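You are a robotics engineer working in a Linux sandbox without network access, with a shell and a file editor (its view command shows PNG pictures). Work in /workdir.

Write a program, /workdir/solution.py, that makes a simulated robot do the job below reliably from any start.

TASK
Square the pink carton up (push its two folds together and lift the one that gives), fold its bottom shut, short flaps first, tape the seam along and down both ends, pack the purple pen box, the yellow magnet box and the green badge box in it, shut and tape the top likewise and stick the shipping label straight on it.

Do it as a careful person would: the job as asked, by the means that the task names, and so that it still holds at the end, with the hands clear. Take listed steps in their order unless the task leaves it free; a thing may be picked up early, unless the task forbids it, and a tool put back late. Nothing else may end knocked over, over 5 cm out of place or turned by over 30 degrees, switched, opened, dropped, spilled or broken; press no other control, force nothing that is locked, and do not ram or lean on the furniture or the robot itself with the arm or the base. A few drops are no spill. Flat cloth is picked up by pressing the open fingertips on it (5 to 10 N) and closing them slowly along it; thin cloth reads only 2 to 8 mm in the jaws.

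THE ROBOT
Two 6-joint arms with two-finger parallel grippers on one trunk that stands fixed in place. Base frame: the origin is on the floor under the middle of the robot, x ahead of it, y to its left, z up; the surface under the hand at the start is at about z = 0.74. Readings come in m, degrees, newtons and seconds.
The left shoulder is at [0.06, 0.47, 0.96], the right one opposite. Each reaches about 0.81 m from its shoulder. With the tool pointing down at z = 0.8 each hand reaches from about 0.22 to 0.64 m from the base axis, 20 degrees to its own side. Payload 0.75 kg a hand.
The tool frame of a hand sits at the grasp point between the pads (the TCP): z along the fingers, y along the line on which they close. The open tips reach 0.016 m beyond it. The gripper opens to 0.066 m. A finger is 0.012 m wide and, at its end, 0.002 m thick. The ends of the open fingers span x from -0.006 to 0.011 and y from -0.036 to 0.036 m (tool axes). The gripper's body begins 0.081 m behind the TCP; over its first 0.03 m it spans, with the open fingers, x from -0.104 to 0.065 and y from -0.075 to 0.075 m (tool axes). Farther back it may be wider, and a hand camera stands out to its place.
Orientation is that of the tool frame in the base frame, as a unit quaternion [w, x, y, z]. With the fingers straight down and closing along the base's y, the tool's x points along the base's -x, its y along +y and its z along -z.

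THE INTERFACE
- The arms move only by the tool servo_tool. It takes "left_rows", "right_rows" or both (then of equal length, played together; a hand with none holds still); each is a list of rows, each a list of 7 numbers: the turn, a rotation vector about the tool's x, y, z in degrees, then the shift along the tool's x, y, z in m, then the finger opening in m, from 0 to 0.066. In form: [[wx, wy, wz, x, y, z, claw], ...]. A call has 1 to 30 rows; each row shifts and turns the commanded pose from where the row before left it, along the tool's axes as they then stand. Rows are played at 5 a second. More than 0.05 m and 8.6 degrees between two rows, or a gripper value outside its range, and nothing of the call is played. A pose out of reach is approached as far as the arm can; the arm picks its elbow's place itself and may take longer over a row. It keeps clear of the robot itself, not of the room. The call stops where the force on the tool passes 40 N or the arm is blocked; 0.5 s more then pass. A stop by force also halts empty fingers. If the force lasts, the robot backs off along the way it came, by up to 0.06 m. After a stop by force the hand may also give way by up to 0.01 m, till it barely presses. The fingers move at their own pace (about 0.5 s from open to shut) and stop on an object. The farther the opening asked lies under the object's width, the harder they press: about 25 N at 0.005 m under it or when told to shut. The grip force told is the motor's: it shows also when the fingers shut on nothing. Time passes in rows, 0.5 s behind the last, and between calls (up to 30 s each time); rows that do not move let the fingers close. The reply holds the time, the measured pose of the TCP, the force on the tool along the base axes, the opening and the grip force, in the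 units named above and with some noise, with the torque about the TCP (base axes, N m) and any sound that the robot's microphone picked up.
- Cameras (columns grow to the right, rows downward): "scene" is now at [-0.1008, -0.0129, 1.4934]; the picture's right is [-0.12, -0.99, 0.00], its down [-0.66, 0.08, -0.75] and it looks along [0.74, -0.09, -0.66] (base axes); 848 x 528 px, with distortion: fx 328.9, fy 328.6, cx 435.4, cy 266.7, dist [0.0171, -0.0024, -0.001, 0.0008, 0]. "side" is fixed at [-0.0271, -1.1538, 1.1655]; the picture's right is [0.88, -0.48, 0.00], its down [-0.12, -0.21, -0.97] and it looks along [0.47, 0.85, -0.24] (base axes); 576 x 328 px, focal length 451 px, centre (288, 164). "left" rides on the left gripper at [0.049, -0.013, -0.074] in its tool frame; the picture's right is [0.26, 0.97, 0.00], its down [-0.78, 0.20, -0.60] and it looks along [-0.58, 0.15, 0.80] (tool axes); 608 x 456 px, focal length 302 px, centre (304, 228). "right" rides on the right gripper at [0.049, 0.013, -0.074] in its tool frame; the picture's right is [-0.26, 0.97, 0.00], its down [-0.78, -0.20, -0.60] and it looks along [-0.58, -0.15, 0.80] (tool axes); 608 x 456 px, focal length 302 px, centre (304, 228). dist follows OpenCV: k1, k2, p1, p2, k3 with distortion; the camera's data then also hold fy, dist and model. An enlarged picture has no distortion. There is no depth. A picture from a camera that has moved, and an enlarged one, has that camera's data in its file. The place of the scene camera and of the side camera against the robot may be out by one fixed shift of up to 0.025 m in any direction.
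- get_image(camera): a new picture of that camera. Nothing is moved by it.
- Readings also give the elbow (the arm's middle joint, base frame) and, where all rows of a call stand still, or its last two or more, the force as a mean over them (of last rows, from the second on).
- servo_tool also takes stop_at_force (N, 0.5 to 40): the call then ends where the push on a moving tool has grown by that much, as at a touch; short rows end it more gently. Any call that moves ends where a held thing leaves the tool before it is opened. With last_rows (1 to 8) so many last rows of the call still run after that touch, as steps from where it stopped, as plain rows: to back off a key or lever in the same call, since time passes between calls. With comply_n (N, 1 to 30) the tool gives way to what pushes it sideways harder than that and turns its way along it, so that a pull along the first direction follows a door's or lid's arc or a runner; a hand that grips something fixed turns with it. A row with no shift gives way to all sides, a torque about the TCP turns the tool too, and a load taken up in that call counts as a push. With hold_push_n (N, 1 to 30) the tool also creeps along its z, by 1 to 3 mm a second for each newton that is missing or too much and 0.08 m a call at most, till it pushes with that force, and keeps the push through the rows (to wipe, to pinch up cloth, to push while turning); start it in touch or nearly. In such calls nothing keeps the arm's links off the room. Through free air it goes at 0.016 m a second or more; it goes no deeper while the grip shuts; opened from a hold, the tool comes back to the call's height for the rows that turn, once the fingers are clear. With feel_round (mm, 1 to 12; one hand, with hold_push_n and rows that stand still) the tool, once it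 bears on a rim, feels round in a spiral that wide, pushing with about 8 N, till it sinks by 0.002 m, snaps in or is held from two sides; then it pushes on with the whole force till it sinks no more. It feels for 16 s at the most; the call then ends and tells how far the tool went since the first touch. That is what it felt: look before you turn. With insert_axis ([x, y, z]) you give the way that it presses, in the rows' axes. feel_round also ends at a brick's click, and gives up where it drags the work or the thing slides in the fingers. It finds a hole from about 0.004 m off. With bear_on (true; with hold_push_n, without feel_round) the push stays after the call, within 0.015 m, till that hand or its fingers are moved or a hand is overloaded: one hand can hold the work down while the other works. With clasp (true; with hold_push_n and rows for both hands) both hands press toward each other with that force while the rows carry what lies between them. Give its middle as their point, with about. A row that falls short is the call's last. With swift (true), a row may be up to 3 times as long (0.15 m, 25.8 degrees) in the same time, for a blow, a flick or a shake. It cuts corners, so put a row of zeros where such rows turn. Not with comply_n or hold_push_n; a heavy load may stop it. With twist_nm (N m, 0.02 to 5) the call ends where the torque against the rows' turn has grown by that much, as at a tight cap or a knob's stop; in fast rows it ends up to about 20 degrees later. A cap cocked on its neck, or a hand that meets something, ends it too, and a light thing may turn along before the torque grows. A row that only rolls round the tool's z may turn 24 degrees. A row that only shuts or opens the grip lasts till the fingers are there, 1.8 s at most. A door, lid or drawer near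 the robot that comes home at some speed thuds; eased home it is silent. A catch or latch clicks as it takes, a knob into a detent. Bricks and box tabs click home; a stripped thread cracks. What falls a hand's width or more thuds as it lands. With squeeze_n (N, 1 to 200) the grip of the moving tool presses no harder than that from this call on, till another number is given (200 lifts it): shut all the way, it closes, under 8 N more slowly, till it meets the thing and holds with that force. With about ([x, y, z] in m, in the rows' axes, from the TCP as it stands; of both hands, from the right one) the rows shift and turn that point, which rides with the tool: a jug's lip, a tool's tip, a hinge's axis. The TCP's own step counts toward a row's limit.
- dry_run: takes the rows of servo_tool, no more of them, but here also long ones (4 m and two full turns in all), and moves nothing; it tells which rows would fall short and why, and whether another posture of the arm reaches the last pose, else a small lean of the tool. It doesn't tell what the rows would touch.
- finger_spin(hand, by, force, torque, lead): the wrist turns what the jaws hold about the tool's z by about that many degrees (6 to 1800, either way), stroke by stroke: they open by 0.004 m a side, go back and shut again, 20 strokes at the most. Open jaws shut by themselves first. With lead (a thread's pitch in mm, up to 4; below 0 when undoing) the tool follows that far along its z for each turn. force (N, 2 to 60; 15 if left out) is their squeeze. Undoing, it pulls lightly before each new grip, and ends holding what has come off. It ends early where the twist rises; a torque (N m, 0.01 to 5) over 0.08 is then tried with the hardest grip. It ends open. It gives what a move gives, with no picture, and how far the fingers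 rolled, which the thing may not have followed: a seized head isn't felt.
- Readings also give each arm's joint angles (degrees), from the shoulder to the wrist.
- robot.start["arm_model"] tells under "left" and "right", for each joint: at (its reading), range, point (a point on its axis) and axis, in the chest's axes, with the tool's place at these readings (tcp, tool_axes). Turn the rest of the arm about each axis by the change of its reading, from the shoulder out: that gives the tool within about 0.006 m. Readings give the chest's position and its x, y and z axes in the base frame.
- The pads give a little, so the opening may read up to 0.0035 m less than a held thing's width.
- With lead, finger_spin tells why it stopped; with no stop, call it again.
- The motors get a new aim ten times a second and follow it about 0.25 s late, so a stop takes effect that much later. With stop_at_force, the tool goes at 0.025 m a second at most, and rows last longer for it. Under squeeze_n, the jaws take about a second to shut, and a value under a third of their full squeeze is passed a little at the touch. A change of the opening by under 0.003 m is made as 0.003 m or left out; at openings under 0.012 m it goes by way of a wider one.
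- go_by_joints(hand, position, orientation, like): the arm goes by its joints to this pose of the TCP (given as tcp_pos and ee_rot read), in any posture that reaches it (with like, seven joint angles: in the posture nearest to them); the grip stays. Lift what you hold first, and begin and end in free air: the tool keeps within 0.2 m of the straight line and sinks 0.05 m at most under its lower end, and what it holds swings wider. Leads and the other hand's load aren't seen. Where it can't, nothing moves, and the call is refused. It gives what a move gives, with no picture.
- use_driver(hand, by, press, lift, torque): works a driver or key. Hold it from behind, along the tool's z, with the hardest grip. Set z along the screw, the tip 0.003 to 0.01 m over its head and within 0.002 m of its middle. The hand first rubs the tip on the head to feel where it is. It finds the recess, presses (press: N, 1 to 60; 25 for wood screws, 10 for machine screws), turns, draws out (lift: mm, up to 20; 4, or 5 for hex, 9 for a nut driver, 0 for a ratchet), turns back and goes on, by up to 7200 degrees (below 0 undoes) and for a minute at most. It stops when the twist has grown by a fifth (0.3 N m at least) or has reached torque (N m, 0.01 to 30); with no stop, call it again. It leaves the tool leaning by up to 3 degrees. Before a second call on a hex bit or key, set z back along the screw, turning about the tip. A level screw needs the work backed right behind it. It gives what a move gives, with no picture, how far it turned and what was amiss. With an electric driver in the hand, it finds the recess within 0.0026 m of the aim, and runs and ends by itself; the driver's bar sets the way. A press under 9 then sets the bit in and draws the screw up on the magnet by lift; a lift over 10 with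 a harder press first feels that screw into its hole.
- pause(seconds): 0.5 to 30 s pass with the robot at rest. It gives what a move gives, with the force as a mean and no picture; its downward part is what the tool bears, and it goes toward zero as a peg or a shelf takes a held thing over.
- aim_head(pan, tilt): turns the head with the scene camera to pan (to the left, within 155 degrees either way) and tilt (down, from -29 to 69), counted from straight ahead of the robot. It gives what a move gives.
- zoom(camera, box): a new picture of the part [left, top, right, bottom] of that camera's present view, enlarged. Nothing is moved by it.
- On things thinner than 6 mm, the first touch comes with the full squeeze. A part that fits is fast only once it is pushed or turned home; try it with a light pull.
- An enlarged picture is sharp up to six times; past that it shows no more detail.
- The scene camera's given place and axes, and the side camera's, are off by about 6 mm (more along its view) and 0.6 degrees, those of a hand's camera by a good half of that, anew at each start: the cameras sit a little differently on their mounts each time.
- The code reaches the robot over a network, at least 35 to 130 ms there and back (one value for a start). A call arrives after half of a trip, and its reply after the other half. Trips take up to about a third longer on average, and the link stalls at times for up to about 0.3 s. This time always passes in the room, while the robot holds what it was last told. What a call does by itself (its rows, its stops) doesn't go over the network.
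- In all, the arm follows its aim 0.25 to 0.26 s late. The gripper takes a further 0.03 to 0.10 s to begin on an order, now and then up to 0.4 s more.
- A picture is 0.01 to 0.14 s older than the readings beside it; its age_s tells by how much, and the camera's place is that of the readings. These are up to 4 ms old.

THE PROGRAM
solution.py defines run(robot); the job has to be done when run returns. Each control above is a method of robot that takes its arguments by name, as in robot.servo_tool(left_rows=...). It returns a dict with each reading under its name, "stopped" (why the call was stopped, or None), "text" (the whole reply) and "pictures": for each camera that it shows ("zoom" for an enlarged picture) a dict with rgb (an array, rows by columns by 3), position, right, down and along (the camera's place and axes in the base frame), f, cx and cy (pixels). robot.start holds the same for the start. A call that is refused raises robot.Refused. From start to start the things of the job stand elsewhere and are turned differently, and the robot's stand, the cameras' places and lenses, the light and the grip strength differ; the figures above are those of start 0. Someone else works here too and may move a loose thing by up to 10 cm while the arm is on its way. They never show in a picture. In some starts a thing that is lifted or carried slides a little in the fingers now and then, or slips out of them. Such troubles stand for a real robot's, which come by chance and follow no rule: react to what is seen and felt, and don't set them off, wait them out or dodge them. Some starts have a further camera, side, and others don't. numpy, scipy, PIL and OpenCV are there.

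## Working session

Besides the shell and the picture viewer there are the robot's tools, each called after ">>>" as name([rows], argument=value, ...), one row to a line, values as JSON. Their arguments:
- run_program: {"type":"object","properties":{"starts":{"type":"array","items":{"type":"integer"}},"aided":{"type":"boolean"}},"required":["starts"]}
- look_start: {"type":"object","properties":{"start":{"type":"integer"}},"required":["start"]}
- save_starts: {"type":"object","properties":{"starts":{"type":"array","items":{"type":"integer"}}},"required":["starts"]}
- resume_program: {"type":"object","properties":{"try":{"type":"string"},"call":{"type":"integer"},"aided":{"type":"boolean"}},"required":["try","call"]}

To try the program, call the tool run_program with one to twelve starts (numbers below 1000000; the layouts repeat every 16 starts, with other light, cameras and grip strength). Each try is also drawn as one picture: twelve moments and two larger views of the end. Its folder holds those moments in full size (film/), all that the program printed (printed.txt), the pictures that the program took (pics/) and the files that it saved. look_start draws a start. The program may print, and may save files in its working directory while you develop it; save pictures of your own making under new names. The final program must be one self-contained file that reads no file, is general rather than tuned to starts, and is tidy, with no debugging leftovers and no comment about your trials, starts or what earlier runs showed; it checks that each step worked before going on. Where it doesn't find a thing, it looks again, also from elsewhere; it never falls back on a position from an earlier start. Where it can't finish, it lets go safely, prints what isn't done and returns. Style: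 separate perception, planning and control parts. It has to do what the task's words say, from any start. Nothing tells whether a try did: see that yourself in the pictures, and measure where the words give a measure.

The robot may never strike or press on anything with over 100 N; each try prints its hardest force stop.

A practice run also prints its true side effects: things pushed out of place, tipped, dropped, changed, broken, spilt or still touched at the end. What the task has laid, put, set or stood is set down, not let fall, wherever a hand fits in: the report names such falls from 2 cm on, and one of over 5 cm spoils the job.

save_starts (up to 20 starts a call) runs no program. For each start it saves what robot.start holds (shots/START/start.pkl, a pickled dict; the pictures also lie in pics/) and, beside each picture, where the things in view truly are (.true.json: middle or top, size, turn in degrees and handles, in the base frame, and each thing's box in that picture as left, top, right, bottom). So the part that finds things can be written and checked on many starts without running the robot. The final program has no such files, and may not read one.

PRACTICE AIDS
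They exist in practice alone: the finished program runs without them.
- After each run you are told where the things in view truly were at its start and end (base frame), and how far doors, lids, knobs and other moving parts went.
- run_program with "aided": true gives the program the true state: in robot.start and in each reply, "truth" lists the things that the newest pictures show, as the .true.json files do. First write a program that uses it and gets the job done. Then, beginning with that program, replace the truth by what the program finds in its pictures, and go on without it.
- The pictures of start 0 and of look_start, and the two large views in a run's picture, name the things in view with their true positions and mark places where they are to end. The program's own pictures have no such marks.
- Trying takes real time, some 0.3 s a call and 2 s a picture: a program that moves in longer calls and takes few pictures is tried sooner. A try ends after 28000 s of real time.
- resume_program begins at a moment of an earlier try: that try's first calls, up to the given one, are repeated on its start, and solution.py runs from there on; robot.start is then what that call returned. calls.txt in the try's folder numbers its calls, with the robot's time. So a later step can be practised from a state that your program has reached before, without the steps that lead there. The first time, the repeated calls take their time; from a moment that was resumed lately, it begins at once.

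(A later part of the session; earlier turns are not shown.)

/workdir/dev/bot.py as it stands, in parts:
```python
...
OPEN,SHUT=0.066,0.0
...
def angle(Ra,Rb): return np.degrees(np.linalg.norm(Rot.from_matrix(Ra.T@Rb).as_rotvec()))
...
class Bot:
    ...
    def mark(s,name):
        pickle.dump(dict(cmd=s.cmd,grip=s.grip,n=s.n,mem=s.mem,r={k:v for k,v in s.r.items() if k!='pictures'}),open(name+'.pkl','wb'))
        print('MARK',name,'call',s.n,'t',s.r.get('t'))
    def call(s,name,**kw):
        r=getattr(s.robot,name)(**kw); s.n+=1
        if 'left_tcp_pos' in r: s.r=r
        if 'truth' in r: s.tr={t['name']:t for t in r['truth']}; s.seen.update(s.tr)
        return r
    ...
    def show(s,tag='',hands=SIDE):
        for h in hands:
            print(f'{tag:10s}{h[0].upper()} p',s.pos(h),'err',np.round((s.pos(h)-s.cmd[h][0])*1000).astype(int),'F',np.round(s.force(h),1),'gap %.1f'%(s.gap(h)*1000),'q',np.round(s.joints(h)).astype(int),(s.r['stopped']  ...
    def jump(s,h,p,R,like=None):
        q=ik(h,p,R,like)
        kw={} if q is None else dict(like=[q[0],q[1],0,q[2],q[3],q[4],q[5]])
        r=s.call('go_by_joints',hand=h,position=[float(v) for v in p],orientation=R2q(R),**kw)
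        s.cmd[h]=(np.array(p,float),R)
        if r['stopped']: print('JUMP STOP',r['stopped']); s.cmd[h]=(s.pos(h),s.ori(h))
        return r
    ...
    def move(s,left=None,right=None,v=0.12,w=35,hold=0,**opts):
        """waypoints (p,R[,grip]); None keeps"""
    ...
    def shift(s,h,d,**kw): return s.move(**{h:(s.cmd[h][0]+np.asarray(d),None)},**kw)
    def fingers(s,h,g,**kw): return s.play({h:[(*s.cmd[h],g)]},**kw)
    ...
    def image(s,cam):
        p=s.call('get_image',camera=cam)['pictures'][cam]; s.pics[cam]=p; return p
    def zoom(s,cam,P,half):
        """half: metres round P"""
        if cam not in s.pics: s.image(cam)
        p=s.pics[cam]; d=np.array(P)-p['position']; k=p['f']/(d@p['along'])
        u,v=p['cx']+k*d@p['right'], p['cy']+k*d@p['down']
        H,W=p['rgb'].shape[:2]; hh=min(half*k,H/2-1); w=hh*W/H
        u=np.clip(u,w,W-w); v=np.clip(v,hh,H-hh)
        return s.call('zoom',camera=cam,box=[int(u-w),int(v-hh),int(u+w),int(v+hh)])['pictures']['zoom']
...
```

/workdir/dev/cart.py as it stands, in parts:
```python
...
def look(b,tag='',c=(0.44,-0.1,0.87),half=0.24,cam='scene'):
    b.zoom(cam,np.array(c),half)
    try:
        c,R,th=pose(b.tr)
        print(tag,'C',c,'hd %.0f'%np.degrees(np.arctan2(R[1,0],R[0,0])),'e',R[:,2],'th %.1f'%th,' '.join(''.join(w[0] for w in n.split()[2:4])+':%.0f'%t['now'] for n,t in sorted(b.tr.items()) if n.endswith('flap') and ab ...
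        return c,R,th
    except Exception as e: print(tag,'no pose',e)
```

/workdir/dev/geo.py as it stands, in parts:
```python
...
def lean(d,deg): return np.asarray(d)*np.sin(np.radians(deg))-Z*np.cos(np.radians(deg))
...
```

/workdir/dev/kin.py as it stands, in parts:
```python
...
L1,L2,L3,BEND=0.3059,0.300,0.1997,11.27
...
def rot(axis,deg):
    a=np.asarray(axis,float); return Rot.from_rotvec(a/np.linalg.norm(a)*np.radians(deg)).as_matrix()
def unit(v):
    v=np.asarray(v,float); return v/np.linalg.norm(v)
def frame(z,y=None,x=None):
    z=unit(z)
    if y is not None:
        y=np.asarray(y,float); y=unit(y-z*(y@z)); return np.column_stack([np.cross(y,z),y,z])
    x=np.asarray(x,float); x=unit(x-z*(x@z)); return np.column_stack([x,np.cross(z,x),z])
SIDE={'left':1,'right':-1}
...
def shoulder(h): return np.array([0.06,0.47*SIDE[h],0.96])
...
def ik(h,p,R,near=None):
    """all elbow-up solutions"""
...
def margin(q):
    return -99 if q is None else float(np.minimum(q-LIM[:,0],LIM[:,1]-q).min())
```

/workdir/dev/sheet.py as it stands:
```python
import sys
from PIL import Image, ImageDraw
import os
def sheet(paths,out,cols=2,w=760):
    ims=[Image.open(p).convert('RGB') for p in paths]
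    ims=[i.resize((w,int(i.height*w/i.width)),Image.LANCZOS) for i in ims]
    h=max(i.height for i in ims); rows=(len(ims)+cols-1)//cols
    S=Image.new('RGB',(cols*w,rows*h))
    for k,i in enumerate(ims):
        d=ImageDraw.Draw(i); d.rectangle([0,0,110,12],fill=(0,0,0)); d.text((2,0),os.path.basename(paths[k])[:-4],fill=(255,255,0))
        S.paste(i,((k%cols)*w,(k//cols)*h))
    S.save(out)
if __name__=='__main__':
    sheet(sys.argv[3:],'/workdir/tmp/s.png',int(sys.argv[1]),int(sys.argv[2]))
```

View /workdir/tmp/s.png

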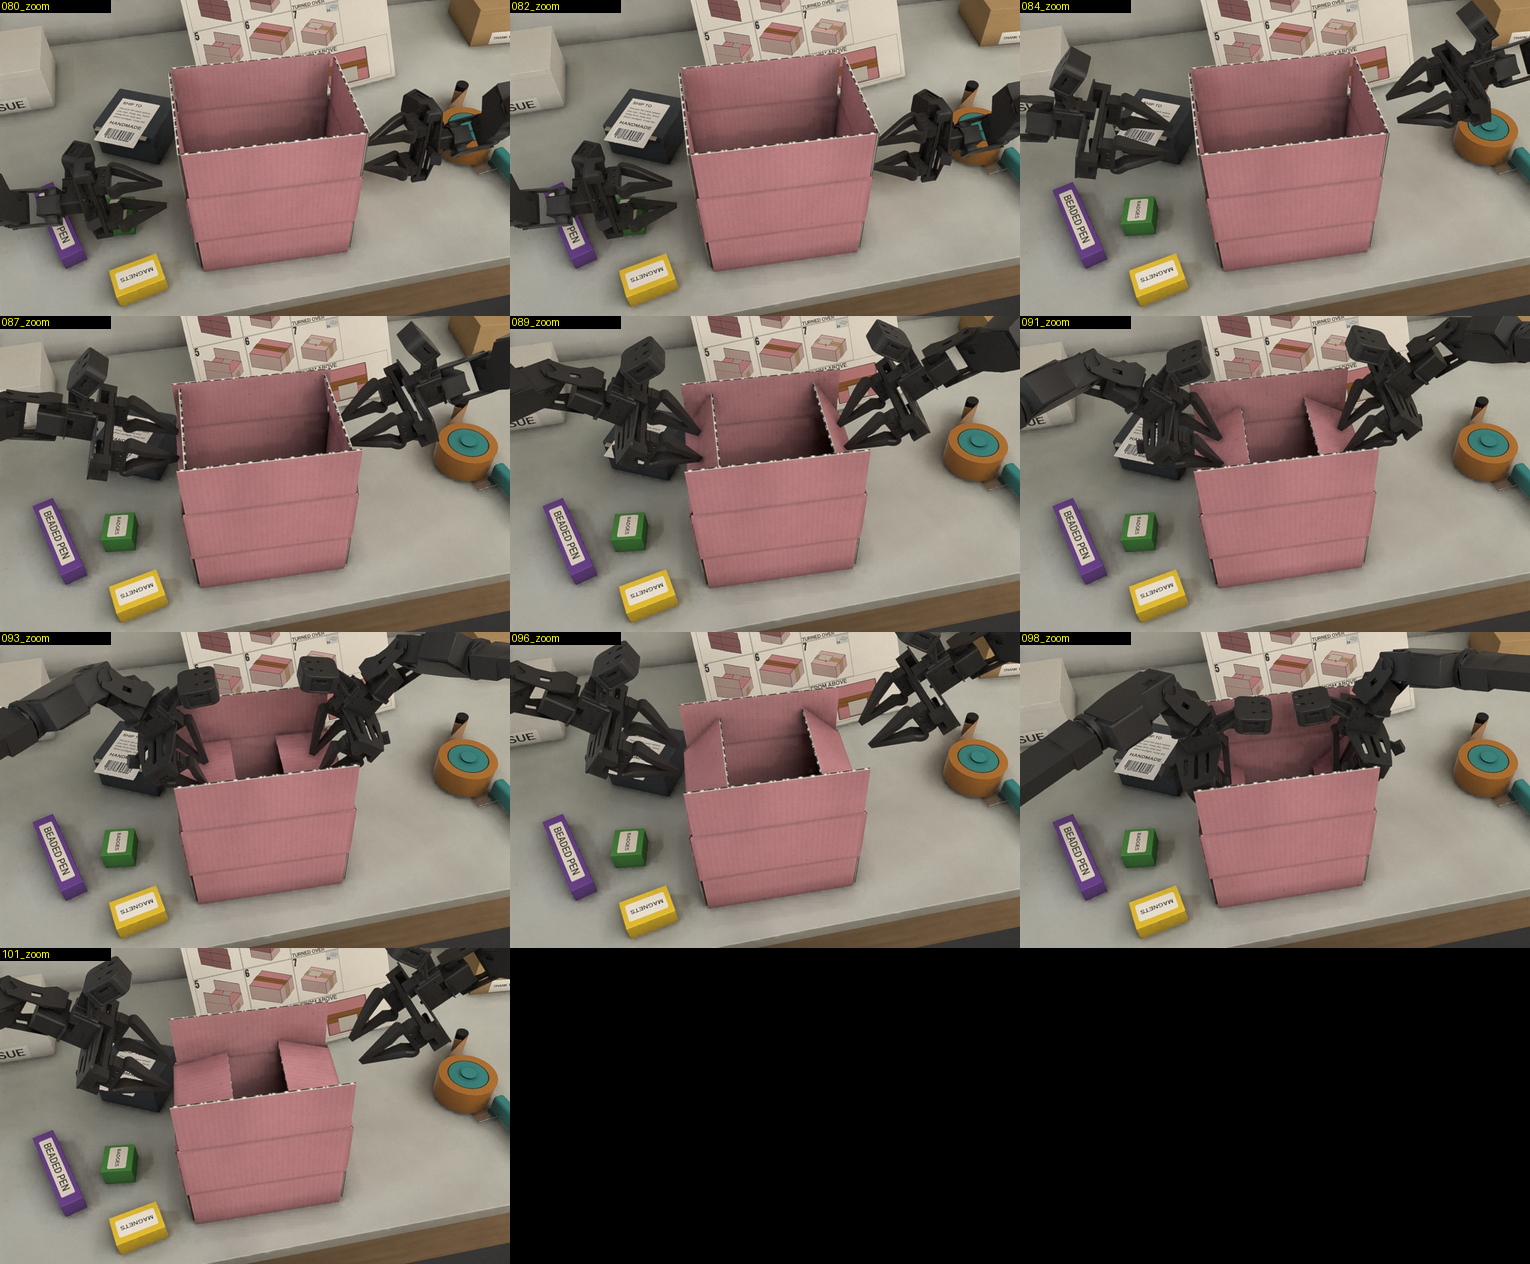

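```bash
cd /workdir
cat > solution.py <<'EOF'
import sys; sys.path.insert(0,'/workdir/dev')
from cart import *
def run(robot):
    b=Bot(robot,'/workdir/runs/030_start11/short.pkl')
    b.image('scene'); c,Rc,th=look(b,'start')
    u=Rc[:,0]; u=unit(u*[1,1,0]); a=np.cross(Z,u)
    sg={'left':-1,'right':1}
    def hand(h,ang,r,off=0,along=0,g=SHUT,tilt=45,yaw=None):
        d=-sg[h]*a; yaw={'left':20,'right':12}[h] if yaw is None else yaw
        R=frame(lean(rot(Z,yaw)@(-sg[h]*u),90-tilt),x=-Z); t=np.radians(ang)
        tip=c-d*0.087+Z*0.0515+r*(Z*np.cos(t)+d*np.sin(t))+(off+0.004)*(Z*np.sin(t)-d*np.cos(t))+sg[h]*u*along
        return tip-R[:,2]*0.016+Z*(0.012 if h=='left' else 0.010),R,g
    b.move(**{h:[(b.cmd[h][0]+Z*0.05+sg[h]*u*0.03,None,SHUT),hand(h,0,0.12,0.035,0.06),hand(h,0,0.06,0.035)] for h in SIDE},hold=1); b.show('pre'); look(b,'pre')
    for ang,off,al in ((10,0,0),(30,-0.008,0),(50,-0.008,0.005),(70,-0.008,0.02),(90,-0.004,0.035)):
        b.move(**{h:hand(h,ang,0.06,off,al) for h in SIDE},v=0.05,hold=2); b.show('a%d'%ang); look(b,'a%d'%ang)
    b.mark('long90')
EOF
```

```text
(no output)
```

>>> resume_program(try="030_start11", call=81, aided=true)

```text
start 11: the program ran to its end; ended at 111 s after 14 calls; force stops 0; side effects: order carton back bottom is still touched; order carton front bottom is still touched; picture: runs/031_start11/film.png
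truly, at the start (base frame, m): pink carton middle [0.461, -0.084, 0.742], turned -97.0 degrees; purple pen box middle [0.489, 0.245, 0.755], turned -160.0 degrees; pink carton inside top [0.417, -0.079, 0.828], turned -97.0 degrees; yellow magnet box middle [0.353, 0.112, 0.756], turned 101.0 degrees; green badge box middle [0.497, 0.152, 0.758], turned 174.0 degrees; shipping label middle [0.648, 0.115, 0.815], turned -118.0 degrees; pink carton front bottom flap middle [0.368, -0.073, 0.742], turned to 0.0 degrees (shut 90.0, open 0.0); pink carton left bottom flap middle [0.376, -0.038, 0.749], turned to 0.0 degrees (shut 90.0, open 0.0); pink carton back bottom flap middle [0.347, -0.241, 0.752], turned to 0.0 degrees (shut 90.0, open 0.0); pink carton left wall middle [0.466, -0.05, 0.749], turned to 2.0 degrees (shut 90.0, open 0.0); pink carton back wall middle [0.44, -0.253, 0.752], turned to 178.0 degrees (shut 90.0, open 0.0); pink carton left top flap middle [0.555, -0.061, 0.749], turned to 0.0 degrees (shut 90.0, open 0.0); pink carton front top flap middle [0.554, -0.096, 0.742], turned to 0.0 degrees (shut 90.0, open 0.0); pink carton back top flap middle [0.533, -0.265, 0.752], turned to 0.0 degrees (shut 90.0, open 0.0)
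truly, at the end (base frame, m): pink carton middle [0.325, -0.106, 0.876], turned -103.0 degrees; purple pen box middle [0.489, 0.245, 0.755], turned -160.0 degrees; pink carton inside top [0.409, -0.125, 0.921], turned -103.0 degrees; yellow magnet box middle [0.352, 0.118, 0.756], turned 103.0 degrees; green badge box middle [0.481, 0.143, 0.758], turned 173.0 degrees; shipping label middle [0.648, 0.115, 0.815], turned -118.0 degrees; pink carton back bottom flap middle [0.49, -0.143, 0.97], turned to 6.0 degrees (shut 90.0, open 0.0); pink carton front bottom flap middle [0.329, -0.107, 0.97], turned to 5.9 degrees (shut 90.0, open 0.0); pink carton back wall middle [0.494, -0.144, 0.876], turned to 90.1 degrees (shut 90.0, open 0.0); pink carton left bottom flap middle [0.427, -0.045, 0.94], turned to 67.7 degrees (shut 90.0, open 0.0); pink carton right bottom flap middle [0.392, -0.204, 0.937], turned to 71.7 degrees (shut 90.0, open 0.0); pink carton right wall middle [0.383, -0.244, 0.876], turned to 89.9 degrees (shut 90.0, open 0.0); pink carton left wall middle [0.436, -0.006, 0.876], turned to 89.9 degrees (shut 90.0, open 0.0); pink carton back top flap middle [0.495, -0.144, 0.783], turned to -1.0 degrees (shut 90.0, open 0.0); pink carton front top flap middle [0.325, -0.106, 0.783], turned to -0.1 degrees (shut 90.0, open 0.0); pink carton right top flap middle [0.383, -0.244, 0.787], turned to 0.1 degrees (shut 90.0, open 0.0)
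truly, parts that move: pink carton front bottom flap turns from 90 (shut) to 0 (open) degrees: 0 at the start, 0 to 7.3 on the way, 5.9 at the end; pink carton left bottom flap turns from 90 (shut) to 0 (open) degrees: 0 at the start, 0 to 127.4 on the way, 67.7 at the end; pink carton back bottom flap turns from 90 (shut) to 0 (open) degrees: 0 at the start, -0.1 to 7.3 on the way, 6 at the end; pink carton left wall turns from 90 (shut) to 0 (open) degrees: 2 at the start, 2 to 92.5 on the way, 89.9 at the end; pink carton back wall turns from 90 (shut) to 0 (open) degrees: 178 at the start, 87.5 to 178 on the way, 90.1 at the end; pink carton left top flap turns from 90 (shut) to 0 (open) degrees: 0 at the start, 0 to 1.3 on the way, 1.3 at the end; pink carton front top flap turns from 90 (shut) to 0 (open) degrees: 0 at the start, -0.1 to 9.7 on the way, -0.1 at the end; pink carton back top flap turns from 90 (shut) to 0 (open) degrees: 0 at the start, -5.9 to 1 on the way, -1 at the end
start C [ 0.434 -0.091  0.876] hd -91 e [0.002 0.    1.   ] th 87.8 lb:77 rb:72
   PLAN WARN right 10 [ 0.561 -0.165  1.069] [ 16.398  38.015  42.878  45.743  90.932 -78.432] None
pre       L p [ 0.304 -0.071  0.998] err [ -1   6 -13] F [-1.4  3.6  0.3] gap 0.0 q [ 64  22  82   9  34 -13] 
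pre       R p [ 0.562 -0.105  0.994] err [  0   0 -15] F [-3.2 -2.2  0.4] gap 0.0 q [ 23  59  16  43  93 -70] 
pre C [ 0.434 -0.091  0.876] hd -91 e [0. 0. 1.] th 87.8 lb:77 rb:72
a10       L p [ 0.338 -0.078  0.998] err [-11   0 -13] F [-4.3  3.6  0.1] gap 0.0 q [ 60  26  75  14  37 -20] 
a10       R p [ 0.525 -0.112  0.985] err [  8  -8 -24] F [7.9 2.1 0.3] gap 0.0 q [ 24  41  53  44  79 -80] 
a10 C [ 0.429 -0.095  0.876] hd -95 e [0. 0. 1.] th 89.6 bb:6 fb:6 lb:70 rb:72
a30       L p [ 0.338 -0.094  0.998] err [-39 -15  -3] F [-15.5  10.4   6.8] gap 0.0 q [ 60  29  70  17  39 -24] 
a30       R p [ 0.522 -0.134  0.985] err [ 32 -30 -14] F [19.1 -1.9  3.6] gap 0.0 q [ 23  35  64  44  72 -83] 
a30 C [ 0.425 -0.113  0.876] hd -97 e [ 0.    -0.001  1.   ] th 90.0 bb:7 fb:7 lb:69 rb:72
a50       L p [ 0.335 -0.101  0.998] err [-57 -26  11] F [-20.7  13.4  13.3] gap 0.0 q [ 60  30  70  20  38 -27] 
a50       R p [ 0.517 -0.145  0.986] err [ 43 -37   1] F [25.4 -2.4  9.7] gap 0.0 q [ 22  31  71  46  68 -86] 
a50 C [ 0.421 -0.121  0.876] hd -99 e [ 0.    -0.001  1.   ] th 90.0 bb:7 fb:7 ft:3 lb:70 rb:72
a70       L p [ 0.328 -0.101  0.997] err [-73 -42  29] F [-21.6   5.5  21. ] gap 0.0 q [ 61  29  73  24  34 -33] 
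a70       R p [ 0.508 -0.152  0.986] err [ 43 -29  20] F [28.   1.8 17.5] gap 0.0 q [ 21  27  77  49  65 -91] 
a70 C [ 0.413 -0.125  0.876] hd -101 e [-0.004 -0.001  1.   ] th 89.9 bb:7 bt:-6 fb:7 ft:10 lb:70 rb:72
   STOP stopped in row 3 (left hand): the arm was blocked (hand on something outside); the commanded pose is now the measured one
a90       L p [ 0.323 -0.1    0.994] err [0 0 0] F [-2.8  3.8 -0.1] gap 0.0 q [ 61  28  75  27  33 -36] stopped in row 3 (left hand): the arm was blocked (hand on something outside); the command
a90       R p [ 0.506 -0.154  0.987] err [0 0 0] F [-2.1 -2.7 -0.8] gap 0.0 q [ 21  27  79  50  65 -92] stopped in row 3 (left hand): the arm was blocked (hand on something outside); the command
a90 C [ 0.41  -0.125  0.876] hd -103 e [0. 0. 1.] th 89.9 bb:6 fb:6 lb:68 rb:72
MARK long90 call 95 t 111.1
```

```bash
cd /workdir; python3 dev/sheet.py 3 510 $(ls $(ls -d runs/* | tail -1)/pics/*zoom.png | tail -6)
```

```text
(no output)
```

View /workdir/tmp/s.png

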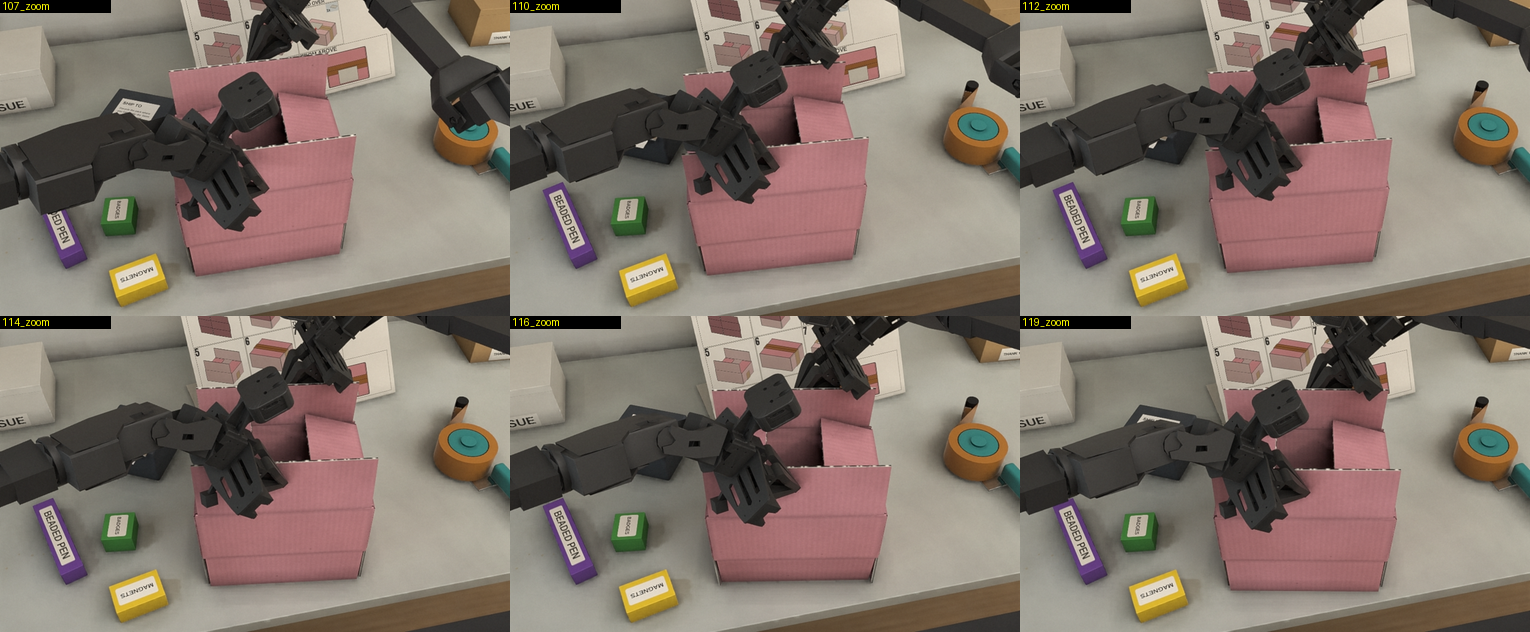

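```bash
cd /workdir
cat > solution.py <<'EOF'
import sys; sys.path.insert(0,'/workdir/dev')
from cart import *
def run(robot):
    b=Bot(robot,'/workdir/runs/030_start11/short.pkl')
    b.image('scene'); c,Rc,th=look(b,'start')
    u=Rc[:,0]; u=unit(u*[1,1,0])
    sg={'left':-1,'right':1}
    def hand(h,ang,r,tilt,off=0):
        d=-sg[h]*u; R=frame(lean(d,90-tilt),x=-Z); a=np.radians(ang)
        tip=c-d*0.12+Z*0.0465+r*(Z*np.cos(a)+d*np.sin(a))+(off+0.006)*(Z*np.sin(a)-d*np.cos(a))
        return tip-R[:,2]*0.016+Z*(0.012 if h=='left' else 0.008),R,0.04
    def over(): b.move(**{h:[hand(h,60,0.05,45,0.01),hand(h,90,0.045,60),hand(h,115,0.045,65),hand(h,140,0.045,70,-0.005)] for h in SIDE},v=0.08,hold=2)
    def rel(): b.move(**{h:[hand(h,90,0.045,60),hand(h,50,0.06,45,0.01)] for h in SIDE},v=0.08,hold=2)
    over(); b.show('over'); look(b,'over'); rel(); look(b,'rel')
    over(); b.call('pause',seconds=25); b.show('held'); look(b,'held'); rel(); look(b,'rel')
    b.call('pause',seconds=8); look(b,'rel+8')
    for i in range(2): over(); rel(); look(b,'rel')
EOF
```

```text
(no output)
```

>>> resume_program(try="030_start11", call=81, aided=true)

```text
start 11: the program ran to its end; ended at 153 s after 19 calls; force stops 0; side effects: none; picture: runs/032_start11/film.png
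truly, at the start (base frame, m): pink carton middle [0.461, -0.084, 0.742], turned -97.0 degrees; purple pen box middle [0.489, 0.245, 0.755], turned -160.0 degrees; pink carton inside top [0.417, -0.079, 0.828], turned -97.0 degrees; yellow magnet box middle [0.353, 0.112, 0.756], turned 101.0 degrees; green badge box middle [0.497, 0.152, 0.758], turned 174.0 degrees; shipping label middle [0.648, 0.115, 0.815], turned -118.0 degrees; pink carton front bottom flap middle [0.368, -0.073, 0.742], turned to 0.0 degrees (shut 90.0, open 0.0); pink carton left bottom flap middle [0.376, -0.038, 0.749], turned to 0.0 degrees (shut 90.0, open 0.0); pink carton back bottom flap middle [0.347, -0.241, 0.752], turned to 0.0 degrees (shut 90.0, open 0.0); pink carton left wall middle [0.466, -0.05, 0.749], turned to 2.0 degrees (shut 90.0, open 0.0); pink carton back wall middle [0.44, -0.253, 0.752], turned to 178.0 degrees (shut 90.0, open 0.0); pink carton left top flap middle [0.555, -0.061, 0.749], turned to 0.0 degrees (shut 90.0, open 0.0); pink carton front top flap middle [0.554, -0.096, 0.742], turned to 0.0 degrees (shut 90.0, open 0.0); pink carton back top flap middle [0.533, -0.265, 0.752], turned to 0.0 degrees (shut 90.0, open 0.0)
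truly, at the end (base frame, m): pink carton middle [0.349, -0.084, 0.876], turned -92.0 degrees; purple pen box middle [0.489, 0.245, 0.755], turned -160.0 degrees; pink carton inside top [0.436, -0.086, 0.921], turned -92.0 degrees; yellow magnet box middle [0.352, 0.118, 0.756], turned 103.0 degrees; green badge box middle [0.481, 0.143, 0.758], turned 173.0 degrees; shipping label middle [0.648, 0.115, 0.815], turned -118.0 degrees; pink carton left bottom flap middle [0.437, -0.011, 0.92], turned to 94.2 degrees (shut 90.0, open 0.0); pink carton right bottom flap middle [0.435, -0.168, 0.919], turned to 95.0 degrees (shut 90.0, open 0.0); pink carton left wall middle [0.439, 0.032, 0.876], turned to 87.7 degrees (shut 90.0, open 0.0); pink carton right wall middle [0.433, -0.211, 0.876], turned to 87.7 degrees (shut 90.0, open 0.0); pink carton front bottom flap middle [0.35, -0.084, 0.97], turned to 0.5 degrees (shut 90.0, open 0.0); pink carton back bottom flap middle [0.523, -0.095, 0.97], turned to -0.1 degrees (shut 90.0, open 0.0); pink carton back wall middle [0.523, -0.095, 0.876], turned to 92.3 degrees (shut 90.0, open 0.0); pink carton left top flap middle [0.439, 0.031, 0.787], turned to 1.3 degrees (shut 90.0, open 0.0); pink carton right top flap middle [0.433, -0.211, 0.787], turned to 0.1 degrees (shut 90.0, open 0.0); pink carton front top flap middle [0.349, -0.084, 0.783], turned to -0.2 degrees (shut 90.0, open 0.0)
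truly, parts that move: pink carton front bottom flap turns from 90 (shut) to 0 (open) degrees: 0 at the start, 0 to 0.9 on the way, 0.5 at the end; pink carton left bottom flap turns from 90 (shut) to 0 (open) degrees: 0 at the start, 0 to 145.2 on the way, 94.2 at the end; pink carton back bottom flap turns from 90 (shut) to 0 (open) degrees: 0 at the start, -0.1 to 0 on the way, -0.1 at the end; pink carton left wall turns from 90 (shut) to 0 (open) degrees: 2 at the start, 2 to 87.9 on the way, 87.7 at the end; pink carton back wall turns from 90 (shut) to 0 (open) degrees: 178 at the start, 92.1 to 178 on the way, 92.3 at the end; pink carton left top flap turns from 90 (shut) to 0 (open) degrees: 0 at the start, 0 to 1.3 on the way, 1.3 at the end; pink carton front top flap turns from 90 (shut) to 0 (open) degrees: 0 at the start, -0.6 to 0.2 on the way, -0.2 at the end; pink carton back top flap turns from 90 (shut) to 0 (open) degrees: 0 at the start, 0 to 0 on the way, 0 at the end
start C [ 0.434 -0.091  0.876] hd -91 e [0.002 0.    1.   ] th 87.8 lb:77 rb:72
over      L p [ 0.43  -0.002  0.912] err [-6 -6 -4] F [-0.7 -2.6  3.3] gap 39.9 q [ 47  44  53  16  69 -48] 
over      R p [ 0.427 -0.183  0.909] err [-4  4 -3] F [-0.9  2.2  3. ] gap 39.9 q [ 31  19  95  21  56 -69] 
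over C [ 0.436 -0.091  0.876] hd -92 e [0.002 0.    1.   ] th 87.9 lb:141 rb:144
rel C [ 0.436 -0.091  0.876] hd -92 e [0.002 0.    1.   ] th 87.8 lb:75 rb:78
held      L p [ 0.43  -0.001  0.91 ] err [-6 -6 -6] F [-1.4 -1.4  2.2] gap 39.9 q [ 47  44  53  15  70 -48] 
held      R p [ 0.429 -0.182  0.908] err [-3  5 -4] F [-0.3  2.4  2.4] gap 39.9 q [ 31  20  95  21  57 -68] 
held C [ 0.436 -0.09   0.876] hd -91 e [ 0.002 -0.     1.   ] th 87.8 lb:143 rb:144
rel C [ 0.436 -0.09   0.876] hd -92 e [ 0.002 -0.     1.   ] th 87.7 lb:94 rb:94
rel+8 C [ 0.436 -0.09   0.876] hd -92 e [ 0.002 -0.     1.   ] th 87.7 lb:94 rb:94
rel C [ 0.436 -0.09   0.876] hd -91 e [0.002 0.    1.   ] th 87.7 lb:96 rb:97
rel C [ 0.436 -0.089  0.876] hd -91 e [ 0.002 -0.     1.   ] th 87.7 lb:94 rb:95
```

```bash
cd /workdir
cat > solution.py <<'EOF'
import sys; sys.path.insert(0,'/workdir/dev')
from cart import *
def run(robot):
    b=Bot(robot,'/workdir/runs/030_start11/short.pkl')
    b.image('scene'); c,Rc,th=look(b,'start')
    u=Rc[:,0]; u=unit(u*[1,1,0]); a=np.cross(Z,u)
    sg={'left':-1,'right':1}
    def hand(h,ang,r,tilt,off=0):
        d=-sg[h]*u; R=frame(lean(d,90-tilt),x=-Z); a=np.radians(ang)
        tip=c-d*0.12+Z*0.0465+r*(Z*np.cos(a)+d*np.sin(a))+(off+0.006)*(Z*np.sin(a)-d*np.cos(a))
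        return tip-R[:,2]*0.016+Z*(0.012 if h=='left' else 0.008),R,0.04
    def over(): b.move(**{h:[hand(h,60,0.05,45,0.01),hand(h,90,0.045,60),hand(h,115,0.045,65),hand(h,140,0.045,70,-0.005)] for h in SIDE},v=0.08,hold=2)
    def rel(): b.move(**{h:[hand(h,90,0.045,60),hand(h,50,0.06,45,0.01)] for h in SIDE},v=0.08,hold=2)
    over(); b.call('pause',seconds=25); rel(); c,Rc,th=look(b,'rel')
    b.mark('set')
    def hand(h,ang,r,off=0,along=0,g=SHUT,tilt=45,yaw=None):
        d=-sg[h]*a; yaw={'left':20,'right':5}[h] if yaw is None else yaw
        R=frame(lean(rot(Z,yaw)@(-sg[h]*u),90-tilt),x=-Z); t=np.radians(ang)
        tip=c-d*0.087+Z*0.0515+r*(Z*np.cos(t)+d*np.sin(t))+(off+0.004)*(Z*np.sin(t)-d*np.cos(t))+sg[h]*u*along
        return tip-R[:,2]*0.016+Z*(0.012 if h=='left' else 0.010),R,g
    b.move(**{h:[(b.cmd[h][0]+Z*0.06+sg[h]*u*0.03,None,SHUT),hand(h,0,0.11,0.03,0.06),hand(h,0,0.06,0.03)] for h in SIDE},hold=1); b.show('pre')
    for ang,off,al in ((10,0,0),(30,-0.008,0),(50,-0.008,0.005),(70,-0.008,0.02),(90,-0.006,0.035)):
        b.move(**{h:hand(h,ang,0.06,off,al) for h in SIDE},v=0.05,hold=2); b.show('a%d'%ang); look(b,'a%d'%ang)
    b.mark('long90')
    for k in range(2):
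        b.call('pause',seconds=30)
        b.move(**{h:hand(h,90,0.06,0.04,al) for h in SIDE},v=0.05,hold=2); look(b,'rel')
        b.move(**{h:hand(h,90,0.06,-0.006,al) for h in SIDE},v=0.05,hold=2)
    b.mark('long')
EOF
cat > dev/tail.sh <<'EOF'
#!/bin/bash
# usage: tail.sh N COLS W [glob]
cd /workdir; d=$(ls -d runs/* | tail -1)
python3 dev/sheet.py ${2:-3} ${3:-510} $(ls $d/pics/${4:-*zoom.png} | tail -$1)
EOF
chmod +x dev/tail.sh
```

```text
(no output)
```

>>> resume_program(try="030_start11", call=81, aided=true)

```text
start 11: the program ran to its end; ended at 211 s after 25 calls; force stops 0; side effects: order carton back bottom is still touched; order carton front bottom is still touched; picture: runs/033_start11/film.png
truly, at the start (base frame, m): pink carton middle [0.461, -0.084, 0.742], turned -97.0 degrees; purple pen box middle [0.489, 0.245, 0.755], turned -160.0 degrees; pink carton inside top [0.417, -0.079, 0.828], turned -97.0 degrees; yellow magnet box middle [0.353, 0.112, 0.756], turned 101.0 degrees; green badge box middle [0.497, 0.152, 0.758], turned 174.0 degrees; shipping label middle [0.648, 0.115, 0.815], turned -118.0 degrees; pink carton front bottom flap middle [0.368, -0.073, 0.742], turned to 0.0 degrees (shut 90.0, open 0.0); pink carton left bottom flap middle [0.376, -0.038, 0.749], turned to 0.0 degrees (shut 90.0, open 0.0); pink carton back bottom flap middle [0.347, -0.241, 0.752], turned to 0.0 degrees (shut 90.0, open 0.0); pink carton left wall middle [0.466, -0.05, 0.749], turned to 2.0 degrees (shut 90.0, open 0.0); pink carton back wall middle [0.44, -0.253, 0.752], turned to 178.0 degrees (shut 90.0, open 0.0); pink carton left top flap middle [0.555, -0.061, 0.749], turned to 0.0 degrees (shut 90.0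, open 0.0); pink carton front top flap middle [0.554, -0.096, 0.742], turned to 0.0 degrees (shut 90.0, open 0.0); pink carton back top flap middle [0.533, -0.265, 0.752], turned to 0.0 degrees (shut 90.0, open 0.0)
truly, at the end (base frame, m): pink carton middle [0.299, -0.058, 0.876], turned -109.0 degrees; purple pen box middle [0.489, 0.245, 0.755], turned -160.0 degrees; pink carton inside top [0.381, -0.086, 0.921], turned -109.0 degrees; yellow magnet box middle [0.352, 0.118, 0.756], turned 103.0 degrees; green badge box middle [0.481, 0.143, 0.758], turned 173.0 degrees; shipping label middle [0.648, 0.115, 0.815], turned -118.0 degrees; pink carton back bottom flap middle [0.454, -0.118, 0.969], turned to 11.0 degrees (shut 90.0, open 0.0); pink carton left bottom flap middle [0.404, -0.014, 0.924], turned to 89.6 degrees (shut 90.0, open 0.0); pink carton front bottom flap middle [0.34, -0.072, 0.932], turned to 83.5 degrees (shut 90.0, open 0.0); pink carton back wall middle [0.462, -0.12, 0.876], turned to 92.3 degrees (shut 90.0, open 0.0); pink carton left wall middle [0.42, 0.026, 0.876], turned to 87.7 degrees (shut 90.0, open 0.0); pink carton right bottom flap middle [0.357, -0.164, 0.924], turned to 89.1 degrees (shut 90.0, open 0.0); pink carton right wall middle [0.341, -0.205, 0.876], turned to 87.7 degrees (shut 90.0, open 0.0); pink carton left top flap middle [0.419, 0.025, 0.787], turned to 1.2 degrees (shut 90.0, open 0.0); pink carton back top flap middle [0.462, -0.12, 0.783], turned to -0.5 degrees (shut 90.0, open 0.0); pink carton front top flap middle [0.301, -0.059, 0.783], turned to 2.1 degrees (shut 90.0, open 0.0)
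truly, parts that move: pink carton front bottom flap turns from 90 (shut) to 0 (open) degrees: 0 at the start, 0 to 90.3 on the way, 83.5 at the end; pink carton left bottom flap turns from 90 (shut) to 0 (open) degrees: 0 at the start, 0 to 146 on the way, 89.6 at the end; pink carton back bottom flap turns from 90 (shut) to 0 (open) degrees: 0 at the start, -0.1 to 23.3 on the way, 11 at the end; pink carton left wall turns from 90 (shut) to 0 (open) degrees: 2 at the start, 2 to 92.1 on the way, 87.7 at the end; pink carton back wall turns from 90 (shut) to 0 (open) degrees: 178 at the start, 87.9 to 178 on the way, 92.3 at the end; pink carton left top flap turns from 90 (shut) to 0 (open) degrees: 0 at the start, 0 to 1.3 on the way, 1.2 at the end; pink carton front top flap turns from 90 (shut) to 0 (open) degrees: 0 at the start, -0.6 to 8.3 on the way, 2.1 at the end; pink carton back top flap turns from 90 (shut) to 0 (open) degrees: 0 at the start, -8.7 to 1.4 on the way, -0.5 at the end
start C [ 0.434 -0.091  0.876] hd -91 e [0.002 0.    1.   ] th 87.8 lb:77 rb:72
rel C [ 0.436 -0.091  0.876] hd -92 e [0.002 0.    1.   ] th 87.9 lb:89 rb:88
MARK set call 87 t 130.2
pre       L p [ 0.311 -0.073  0.999] err [  0   5 -12] F [-2.3  3.5  0.2] gap 0.0 q [ 63  22  81  10  34 -14] 
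pre       R p [ 0.552 -0.108  0.995] err [ -5  -4 -14] F [-6.1 -2.7  0.1] gap 0.0 q [ 24  44  45  42  78 -74] 
a10       L p [ 0.338 -0.081  0.997] err [-13  -3 -14] F [-4.5  3.8  0.7] gap 0.0 q [ 61  27  75  14  36 -20] 
a10       R p [ 0.524 -0.113  0.985] err [  7  -9 -24] F [ 6.8  1.4 -0.4] gap 0.0 q [ 25  36  61  43  70 -77] 
a10 C [ 0.425 -0.094  0.876] hd -98 e [-0.002  0.     1.   ] th 92.1 bb:6 fb:8 lb:89 rb:88
a30       L p [ 0.348 -0.089  0.991] err [-30 -10 -10] F [-9.3  6.2  3.3] gap 0.0 q [ 59  30  71  17  38 -24] 
a30       R p [ 0.508 -0.122  0.982] err [ 18 -18 -17] F [11.3  0.3  2. ] gap 0.0 q [ 25  31  71  44  65 -80] 
a30 C [ 0.428 -0.101  0.876] hd -101 e [0. 0. 1.] th 92.1 bb:21 fb:15 lb:89 rb:88
a50       L p [ 0.356 -0.09   0.983] err [-38 -16  -3] F [-9.   2.4  6.1] gap 0.0 q [ 58  31  71  20  37 -27] 
a50       R p [ 0.496 -0.126  0.981] err [ 22 -18  -4] F [12.7  0.7  5.9] gap 0.0 q [ 25  27  78  46  62 -84] 
a50 C [ 0.419 -0.102  0.876] hd -101 e [-0.001  0.     1.   ] th 90.0 bb:23 fb:36 ft:6 lb:89 rb:88
a70       L p [ 0.382 -0.071  0.966] err [-22 -11  -2] F [-5.3 -1.8  5.4] gap 0.0 q [ 55  31  74  24  34 -33] 
a70       R p [ 0.481 -0.133  0.97 ] err [ 16 -10   4] F [9.4 1.4 9.4] gap 0.0 q [ 25  25  84  49  59 -88] 
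a70 C [ 0.401 -0.095  0.876] hd -105 e [-0.  0.  1.] th 87.7 bb:19 bt:-3 fb:76 ft:3 lb:89 rb:88
a90       L p [ 0.386 -0.06   0.949] err [-20 -16   0] F [-1.4 -6.1  8.3] gap 0.0 q [ 54  30  79  29  30 -39] 
a90       R p [ 0.471 -0.133  0.97 ] err [ 8  5 23] F [ 8.1  7.7 19.1] gap 0.0 q [ 25  23  88  52  58 -91] 
a90 C [ 0.392 -0.093  0.876] hd -105 e [ 0.    -0.001  1.   ] th 87.7 bb:21 bt:-8 fb:90 ft:8 lb:90 rb:90
MARK long90 call 98 t 142.1
rel C [ 0.381 -0.092  0.876] hd -109 e [ 0. -0.  1.] th 87.7 bb:10 fb:74 lb:90 rb:89
rel C [ 0.38  -0.089  0.876] hd -109 e [ 0. -0.  1.] th 87.7 bb:10 fb:70 ft:2 lb:90 rb:89
MARK long call 106 t 211.2
```

```bash
cd /workdir; dev/tail.sh 6
```

```text
(no output)
```

View /workdir/tmp/s.png

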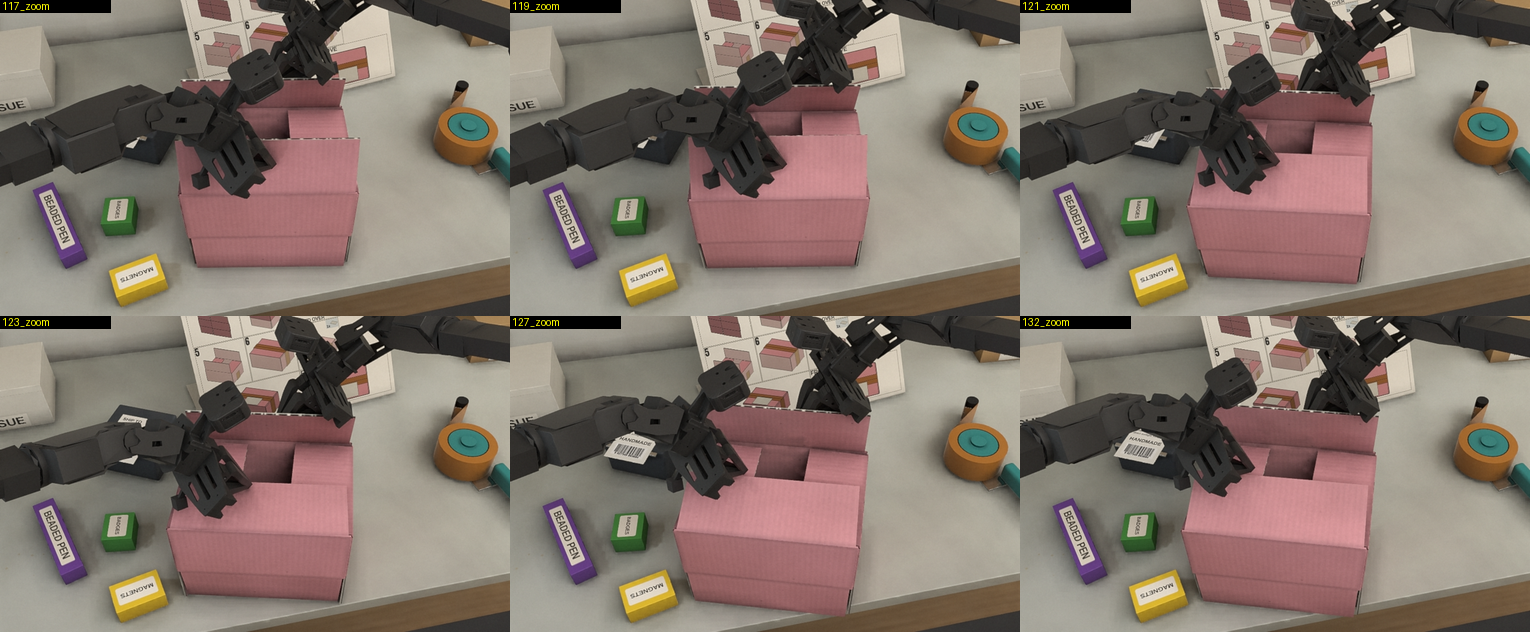

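```bash
cd /workdir
cat > tmp/t5.py <<'EOF'
import sys; sys.path.insert(0,'/workdir/dev')
from geo import *
np.set_printoptions(precision=3,suppress=True,linewidth=200)
def handpose(P,T,tilt,beta,s,gx):
    x=-Z*np.cos(np.radians(tilt))-T*np.sin(np.radians(tilt)); z=np.cross(Z,T); y=np.cross(z,x)
    zt=x*np.cos(np.radians(beta))-z*np.sin(np.radians(beta))
    return P+x*gx+y*0.033,frame(zt,y=s*y)
def path(c,T,top):
    e=0.134
    return [(c-T*e+Z*(top-0.055),-5),(c-T*e+Z*(top+0.012),0),(c+Z*(top+0.012),20),(c+T*e+Z*(top+0.012),55),(c+T*e+Z*(top-0.06),60),(c+T*e+Z*(top-0.07),30)]
def score(c,psi,beta,s,gx,top):
    T=rot(Z,psi)@X; best=None
    P=path(c,T,top); poses=[]
    for (a,ta),(b,tb) in zip(P,P[1:]):
        for t in np.linspace(0,1,4)[:-1]: poses.append(handpose(a+(b-a)*t,T,ta+(tb-ta)*t,beta,s,gx))
    for near in ([0,0,90,0,60,0],[0,0,90,150,-60,0]):
        q=np.array(near,float); m=99; first=True; qs=[]
        for p,R in poses:
            w=p-R[:,2]*L3; m=min(m,(0.606-np.linalg.norm(w-shoulder('right')))*500)
            for pt in (w,p): m=min(m,(np.hypot(pt[0]+0.05,pt[1])-0.17)*500)
            q1=ik('right',p,R,q)
            if q1 is None: m=-99; break
            if not first and np.abs(q1-q).max()>45: m=-99; break
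            first=False; q=q1; m=min(m,margin(q),abs(q[4])-5); qs.append(q)
        if best is None or m>best[0]: best=(m,qs)
    return best
if __name__=='__main__':
  for gx in (-0.19,):
    for s in (1,-1):
        print('gx',gx,'s',s,'   beta',list(range(-90,91,15)))
        for psi in range(90,331,15):
            row=[]
            for beta in range(-90,91,15):
                r=max((min(score(np.array([x,y,0]),psi,beta,s,gx,top)[0] for top in (0.928,0.845)),x,y) for x in (0.41,0.46) for y in (-0.05,-0.15))
                row.append('%3d'%r[0] if r[0]>0 else '  .')
            print(psi,' '.join(row))
EOF
time python3 tmp/t5.py
```

```text
gx -0.19 s 1    beta [-90, -75, -60, -45, -30, -15, 0, 15, 30, 45, 60, 75, 90]
90   .   .   .   .   .   .   .   .   .   .   .   .   .
105   .   .   .   .   .   .   .   .   .   .   .   1   4
120   .   .   .   .   .   .   .   .   .   .   .   .   .
135   .   .   .   .   .   .   .   .   .   .   .   .   .
150   .   .   .   .   .   .   .   .   .   .   .   .   .
165   .   .   .   .   .   .   .   .   .   .   .   .   0
180   .   .   .   .   .   .   .   .   .   .   .   .  13
195   .   .   .   .   .   .   .   .   .   .   .   .   .
210   .   .   .   .   .   .   .   .   .   .   .   .   .
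225   .   .   .   .   .   .   .   .   .   .   .   .   .
240   .   .   .   .   .   .   .   .   .   .   .   .   .
255   5   .   .   .   .   .   .   .   .   .   .   .   .
270  19   .   .   .   .   .   .   .   .   .   .   .   .
285  28   .   .   .   .   .   .   .   .   .   .   .   .
300  22   .   .  25  19   .   .   .   .   .   .   .   .
315  21   .   .  20   .   .   .   .   .   .   .   .   .
330  19   .   .   .   .   .   .   .   .   .   .   .   .
gx -0.19 s -1    beta [-90, -75, -60, -45, -30, -15, 0, 15, 30, 45, 60, 75, 90]
90   .   .   .   .   .   .   .   .   .   .   .   .   .
105   .   .   .   .   .   .   .   .   .   .   .   1  10
120   .   .   .   .   .   .   .   .   .   .   .   .  13
135   .   .   .   .   .   .   .   .   .   .   .   .  11
150   .   .   .   .   .   .   .   .   .   .   .   .  22
165   .   .   .   .   .   .   .   .   .   .   .   .   .
180   .   .   .   .   .   .   .   .   .   .   .   .   .
195   .   .   .   .   .   .   .   .   .   .   .   .   .
210   .   .   .   .   .   .   .   .   .   .   .   .   .
225   .   .   .   .   .   .   .   .   .   .   .   .   .
240   .   .   .   .   .   .   .   .   .   .   .   .   .
255   5   .   .   .   .   .   .   .   .   .   .   .   .
270   9   .   .   .   .   .   .   .   .   .   .   .   .
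285   2   .   .   .   .   .   .   .   .   .   .   .   .
300   .   .   .   .   .   .   .   .   .   .   .   .   .
315   .   .   .   .   .   .   .   .   .   .   .   .   .
330   .   .   .   .   .   .   .   .   .   .   .   .   .
real	0m5.934s
user	0m5.798s
sys	0m0.091s
```

```bash
cd /workdir
cat > solution.py <<'EOF'
import sys; sys.path.insert(0,'/workdir/dev')
from cart import *
def run(robot):
    b=Bot(robot,'/workdir/runs/033_start11/set.pkl')
    b.image('scene'); c,Rc,th=look(b,'start')
    u=Rc[:,0]; u=unit(u*[1,1,0]); a=np.cross(Z,u)
    sg={'left':-1,'right':1}
    b.move(**{h:(b.cmd[h][0]+Z*0.07+sg[h]*u*0.10,None) for h in SIDE})
    P=c-a*0.087+Z*0.128; R=frame(-Z,y=a)
    print(ik('right',P,R),ik('right',P,frame(-Z,y=-a)))
    b.jump('right',P+Z*0.06,R); b.move(right=(P+Z*0.008,R,0.05),hold=1); b.show('at',['right'])
    b.fingers('right',SHUT,squeeze_n=15); b.show('pinch',['right']); look(b,'pinch')
    c1=np.array([0.43,-0.09,c[2]]); yaw=0-np.degrees(np.arctan2(u[1],u[0]))
    ws=[(c+(c1-c)*t+rot(Z,yaw*t)@(P-c)+Z*0.016,rot(Z,yaw*t)@R) for t in np.linspace(0,1,7)]
    b.move(right=ws,w=25,hold=2); b.show('yawed',['right']); look(b,'yawed')
    b.shift('right',-Z*0.008); b.fingers('right',0.04,squeeze_n=200); b.shift('right',Z*0.06); c,Rc,th=look(b,'off')
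    u=Rc[:,0]; u=unit(u*[1,1,0]); a=np.cross(Z,u)
    def hand(h,ang,r,tilt,off=0):
        d=sg[h]*a; R=frame(lean(d,90-tilt),x=-Z); t=np.radians(ang)
        tip=c-d*0.087+Z*0.0515+r*(Z*np.cos(t)+d*np.sin(t))+(off+0.006)*(Z*np.sin(t)-d*np.cos(t))
        return tip-R[:,2]*0.016+Z*(0.014 if h=='left' else 0.008),R,0.06
    b.shift('right',-a*0.08); p,R,g=hand('right',0,0.12,15,0.06); b.jump('right',p,R,[0,30,80,80,60,-120])
    b.move(**{h:hand(h,0,0.065,15,0.03) for h in SIDE},hold=1); b.mark('prelong')
    for ang,tilt,r,off in ((20,20,0.065,-0.012),(45,30,0.06,-0.012),(70,38,0.055,-0.008),(90,42,0.05,-0.008)):
        b.move(**{h:hand(h,ang,r,tilt,off) for h in SIDE},v=0.05,hold=2); b.show('a%d'%ang); look(b,'a%d'%ang)
    b.mark('long90')
    for k in range(2):
        b.call('pause',seconds=30)
        b.move(**{h:hand(h,90,0.05,42,0.05) for h in SIDE},v=0.05,hold=2); look(b,'rel')
        if k==0: b.move(**{h:hand(h,90,0.05,42,-0.008) for h in SIDE},v=0.05,hold=2)
    b.mark('long')
EOF
```

```text
(no output)
```

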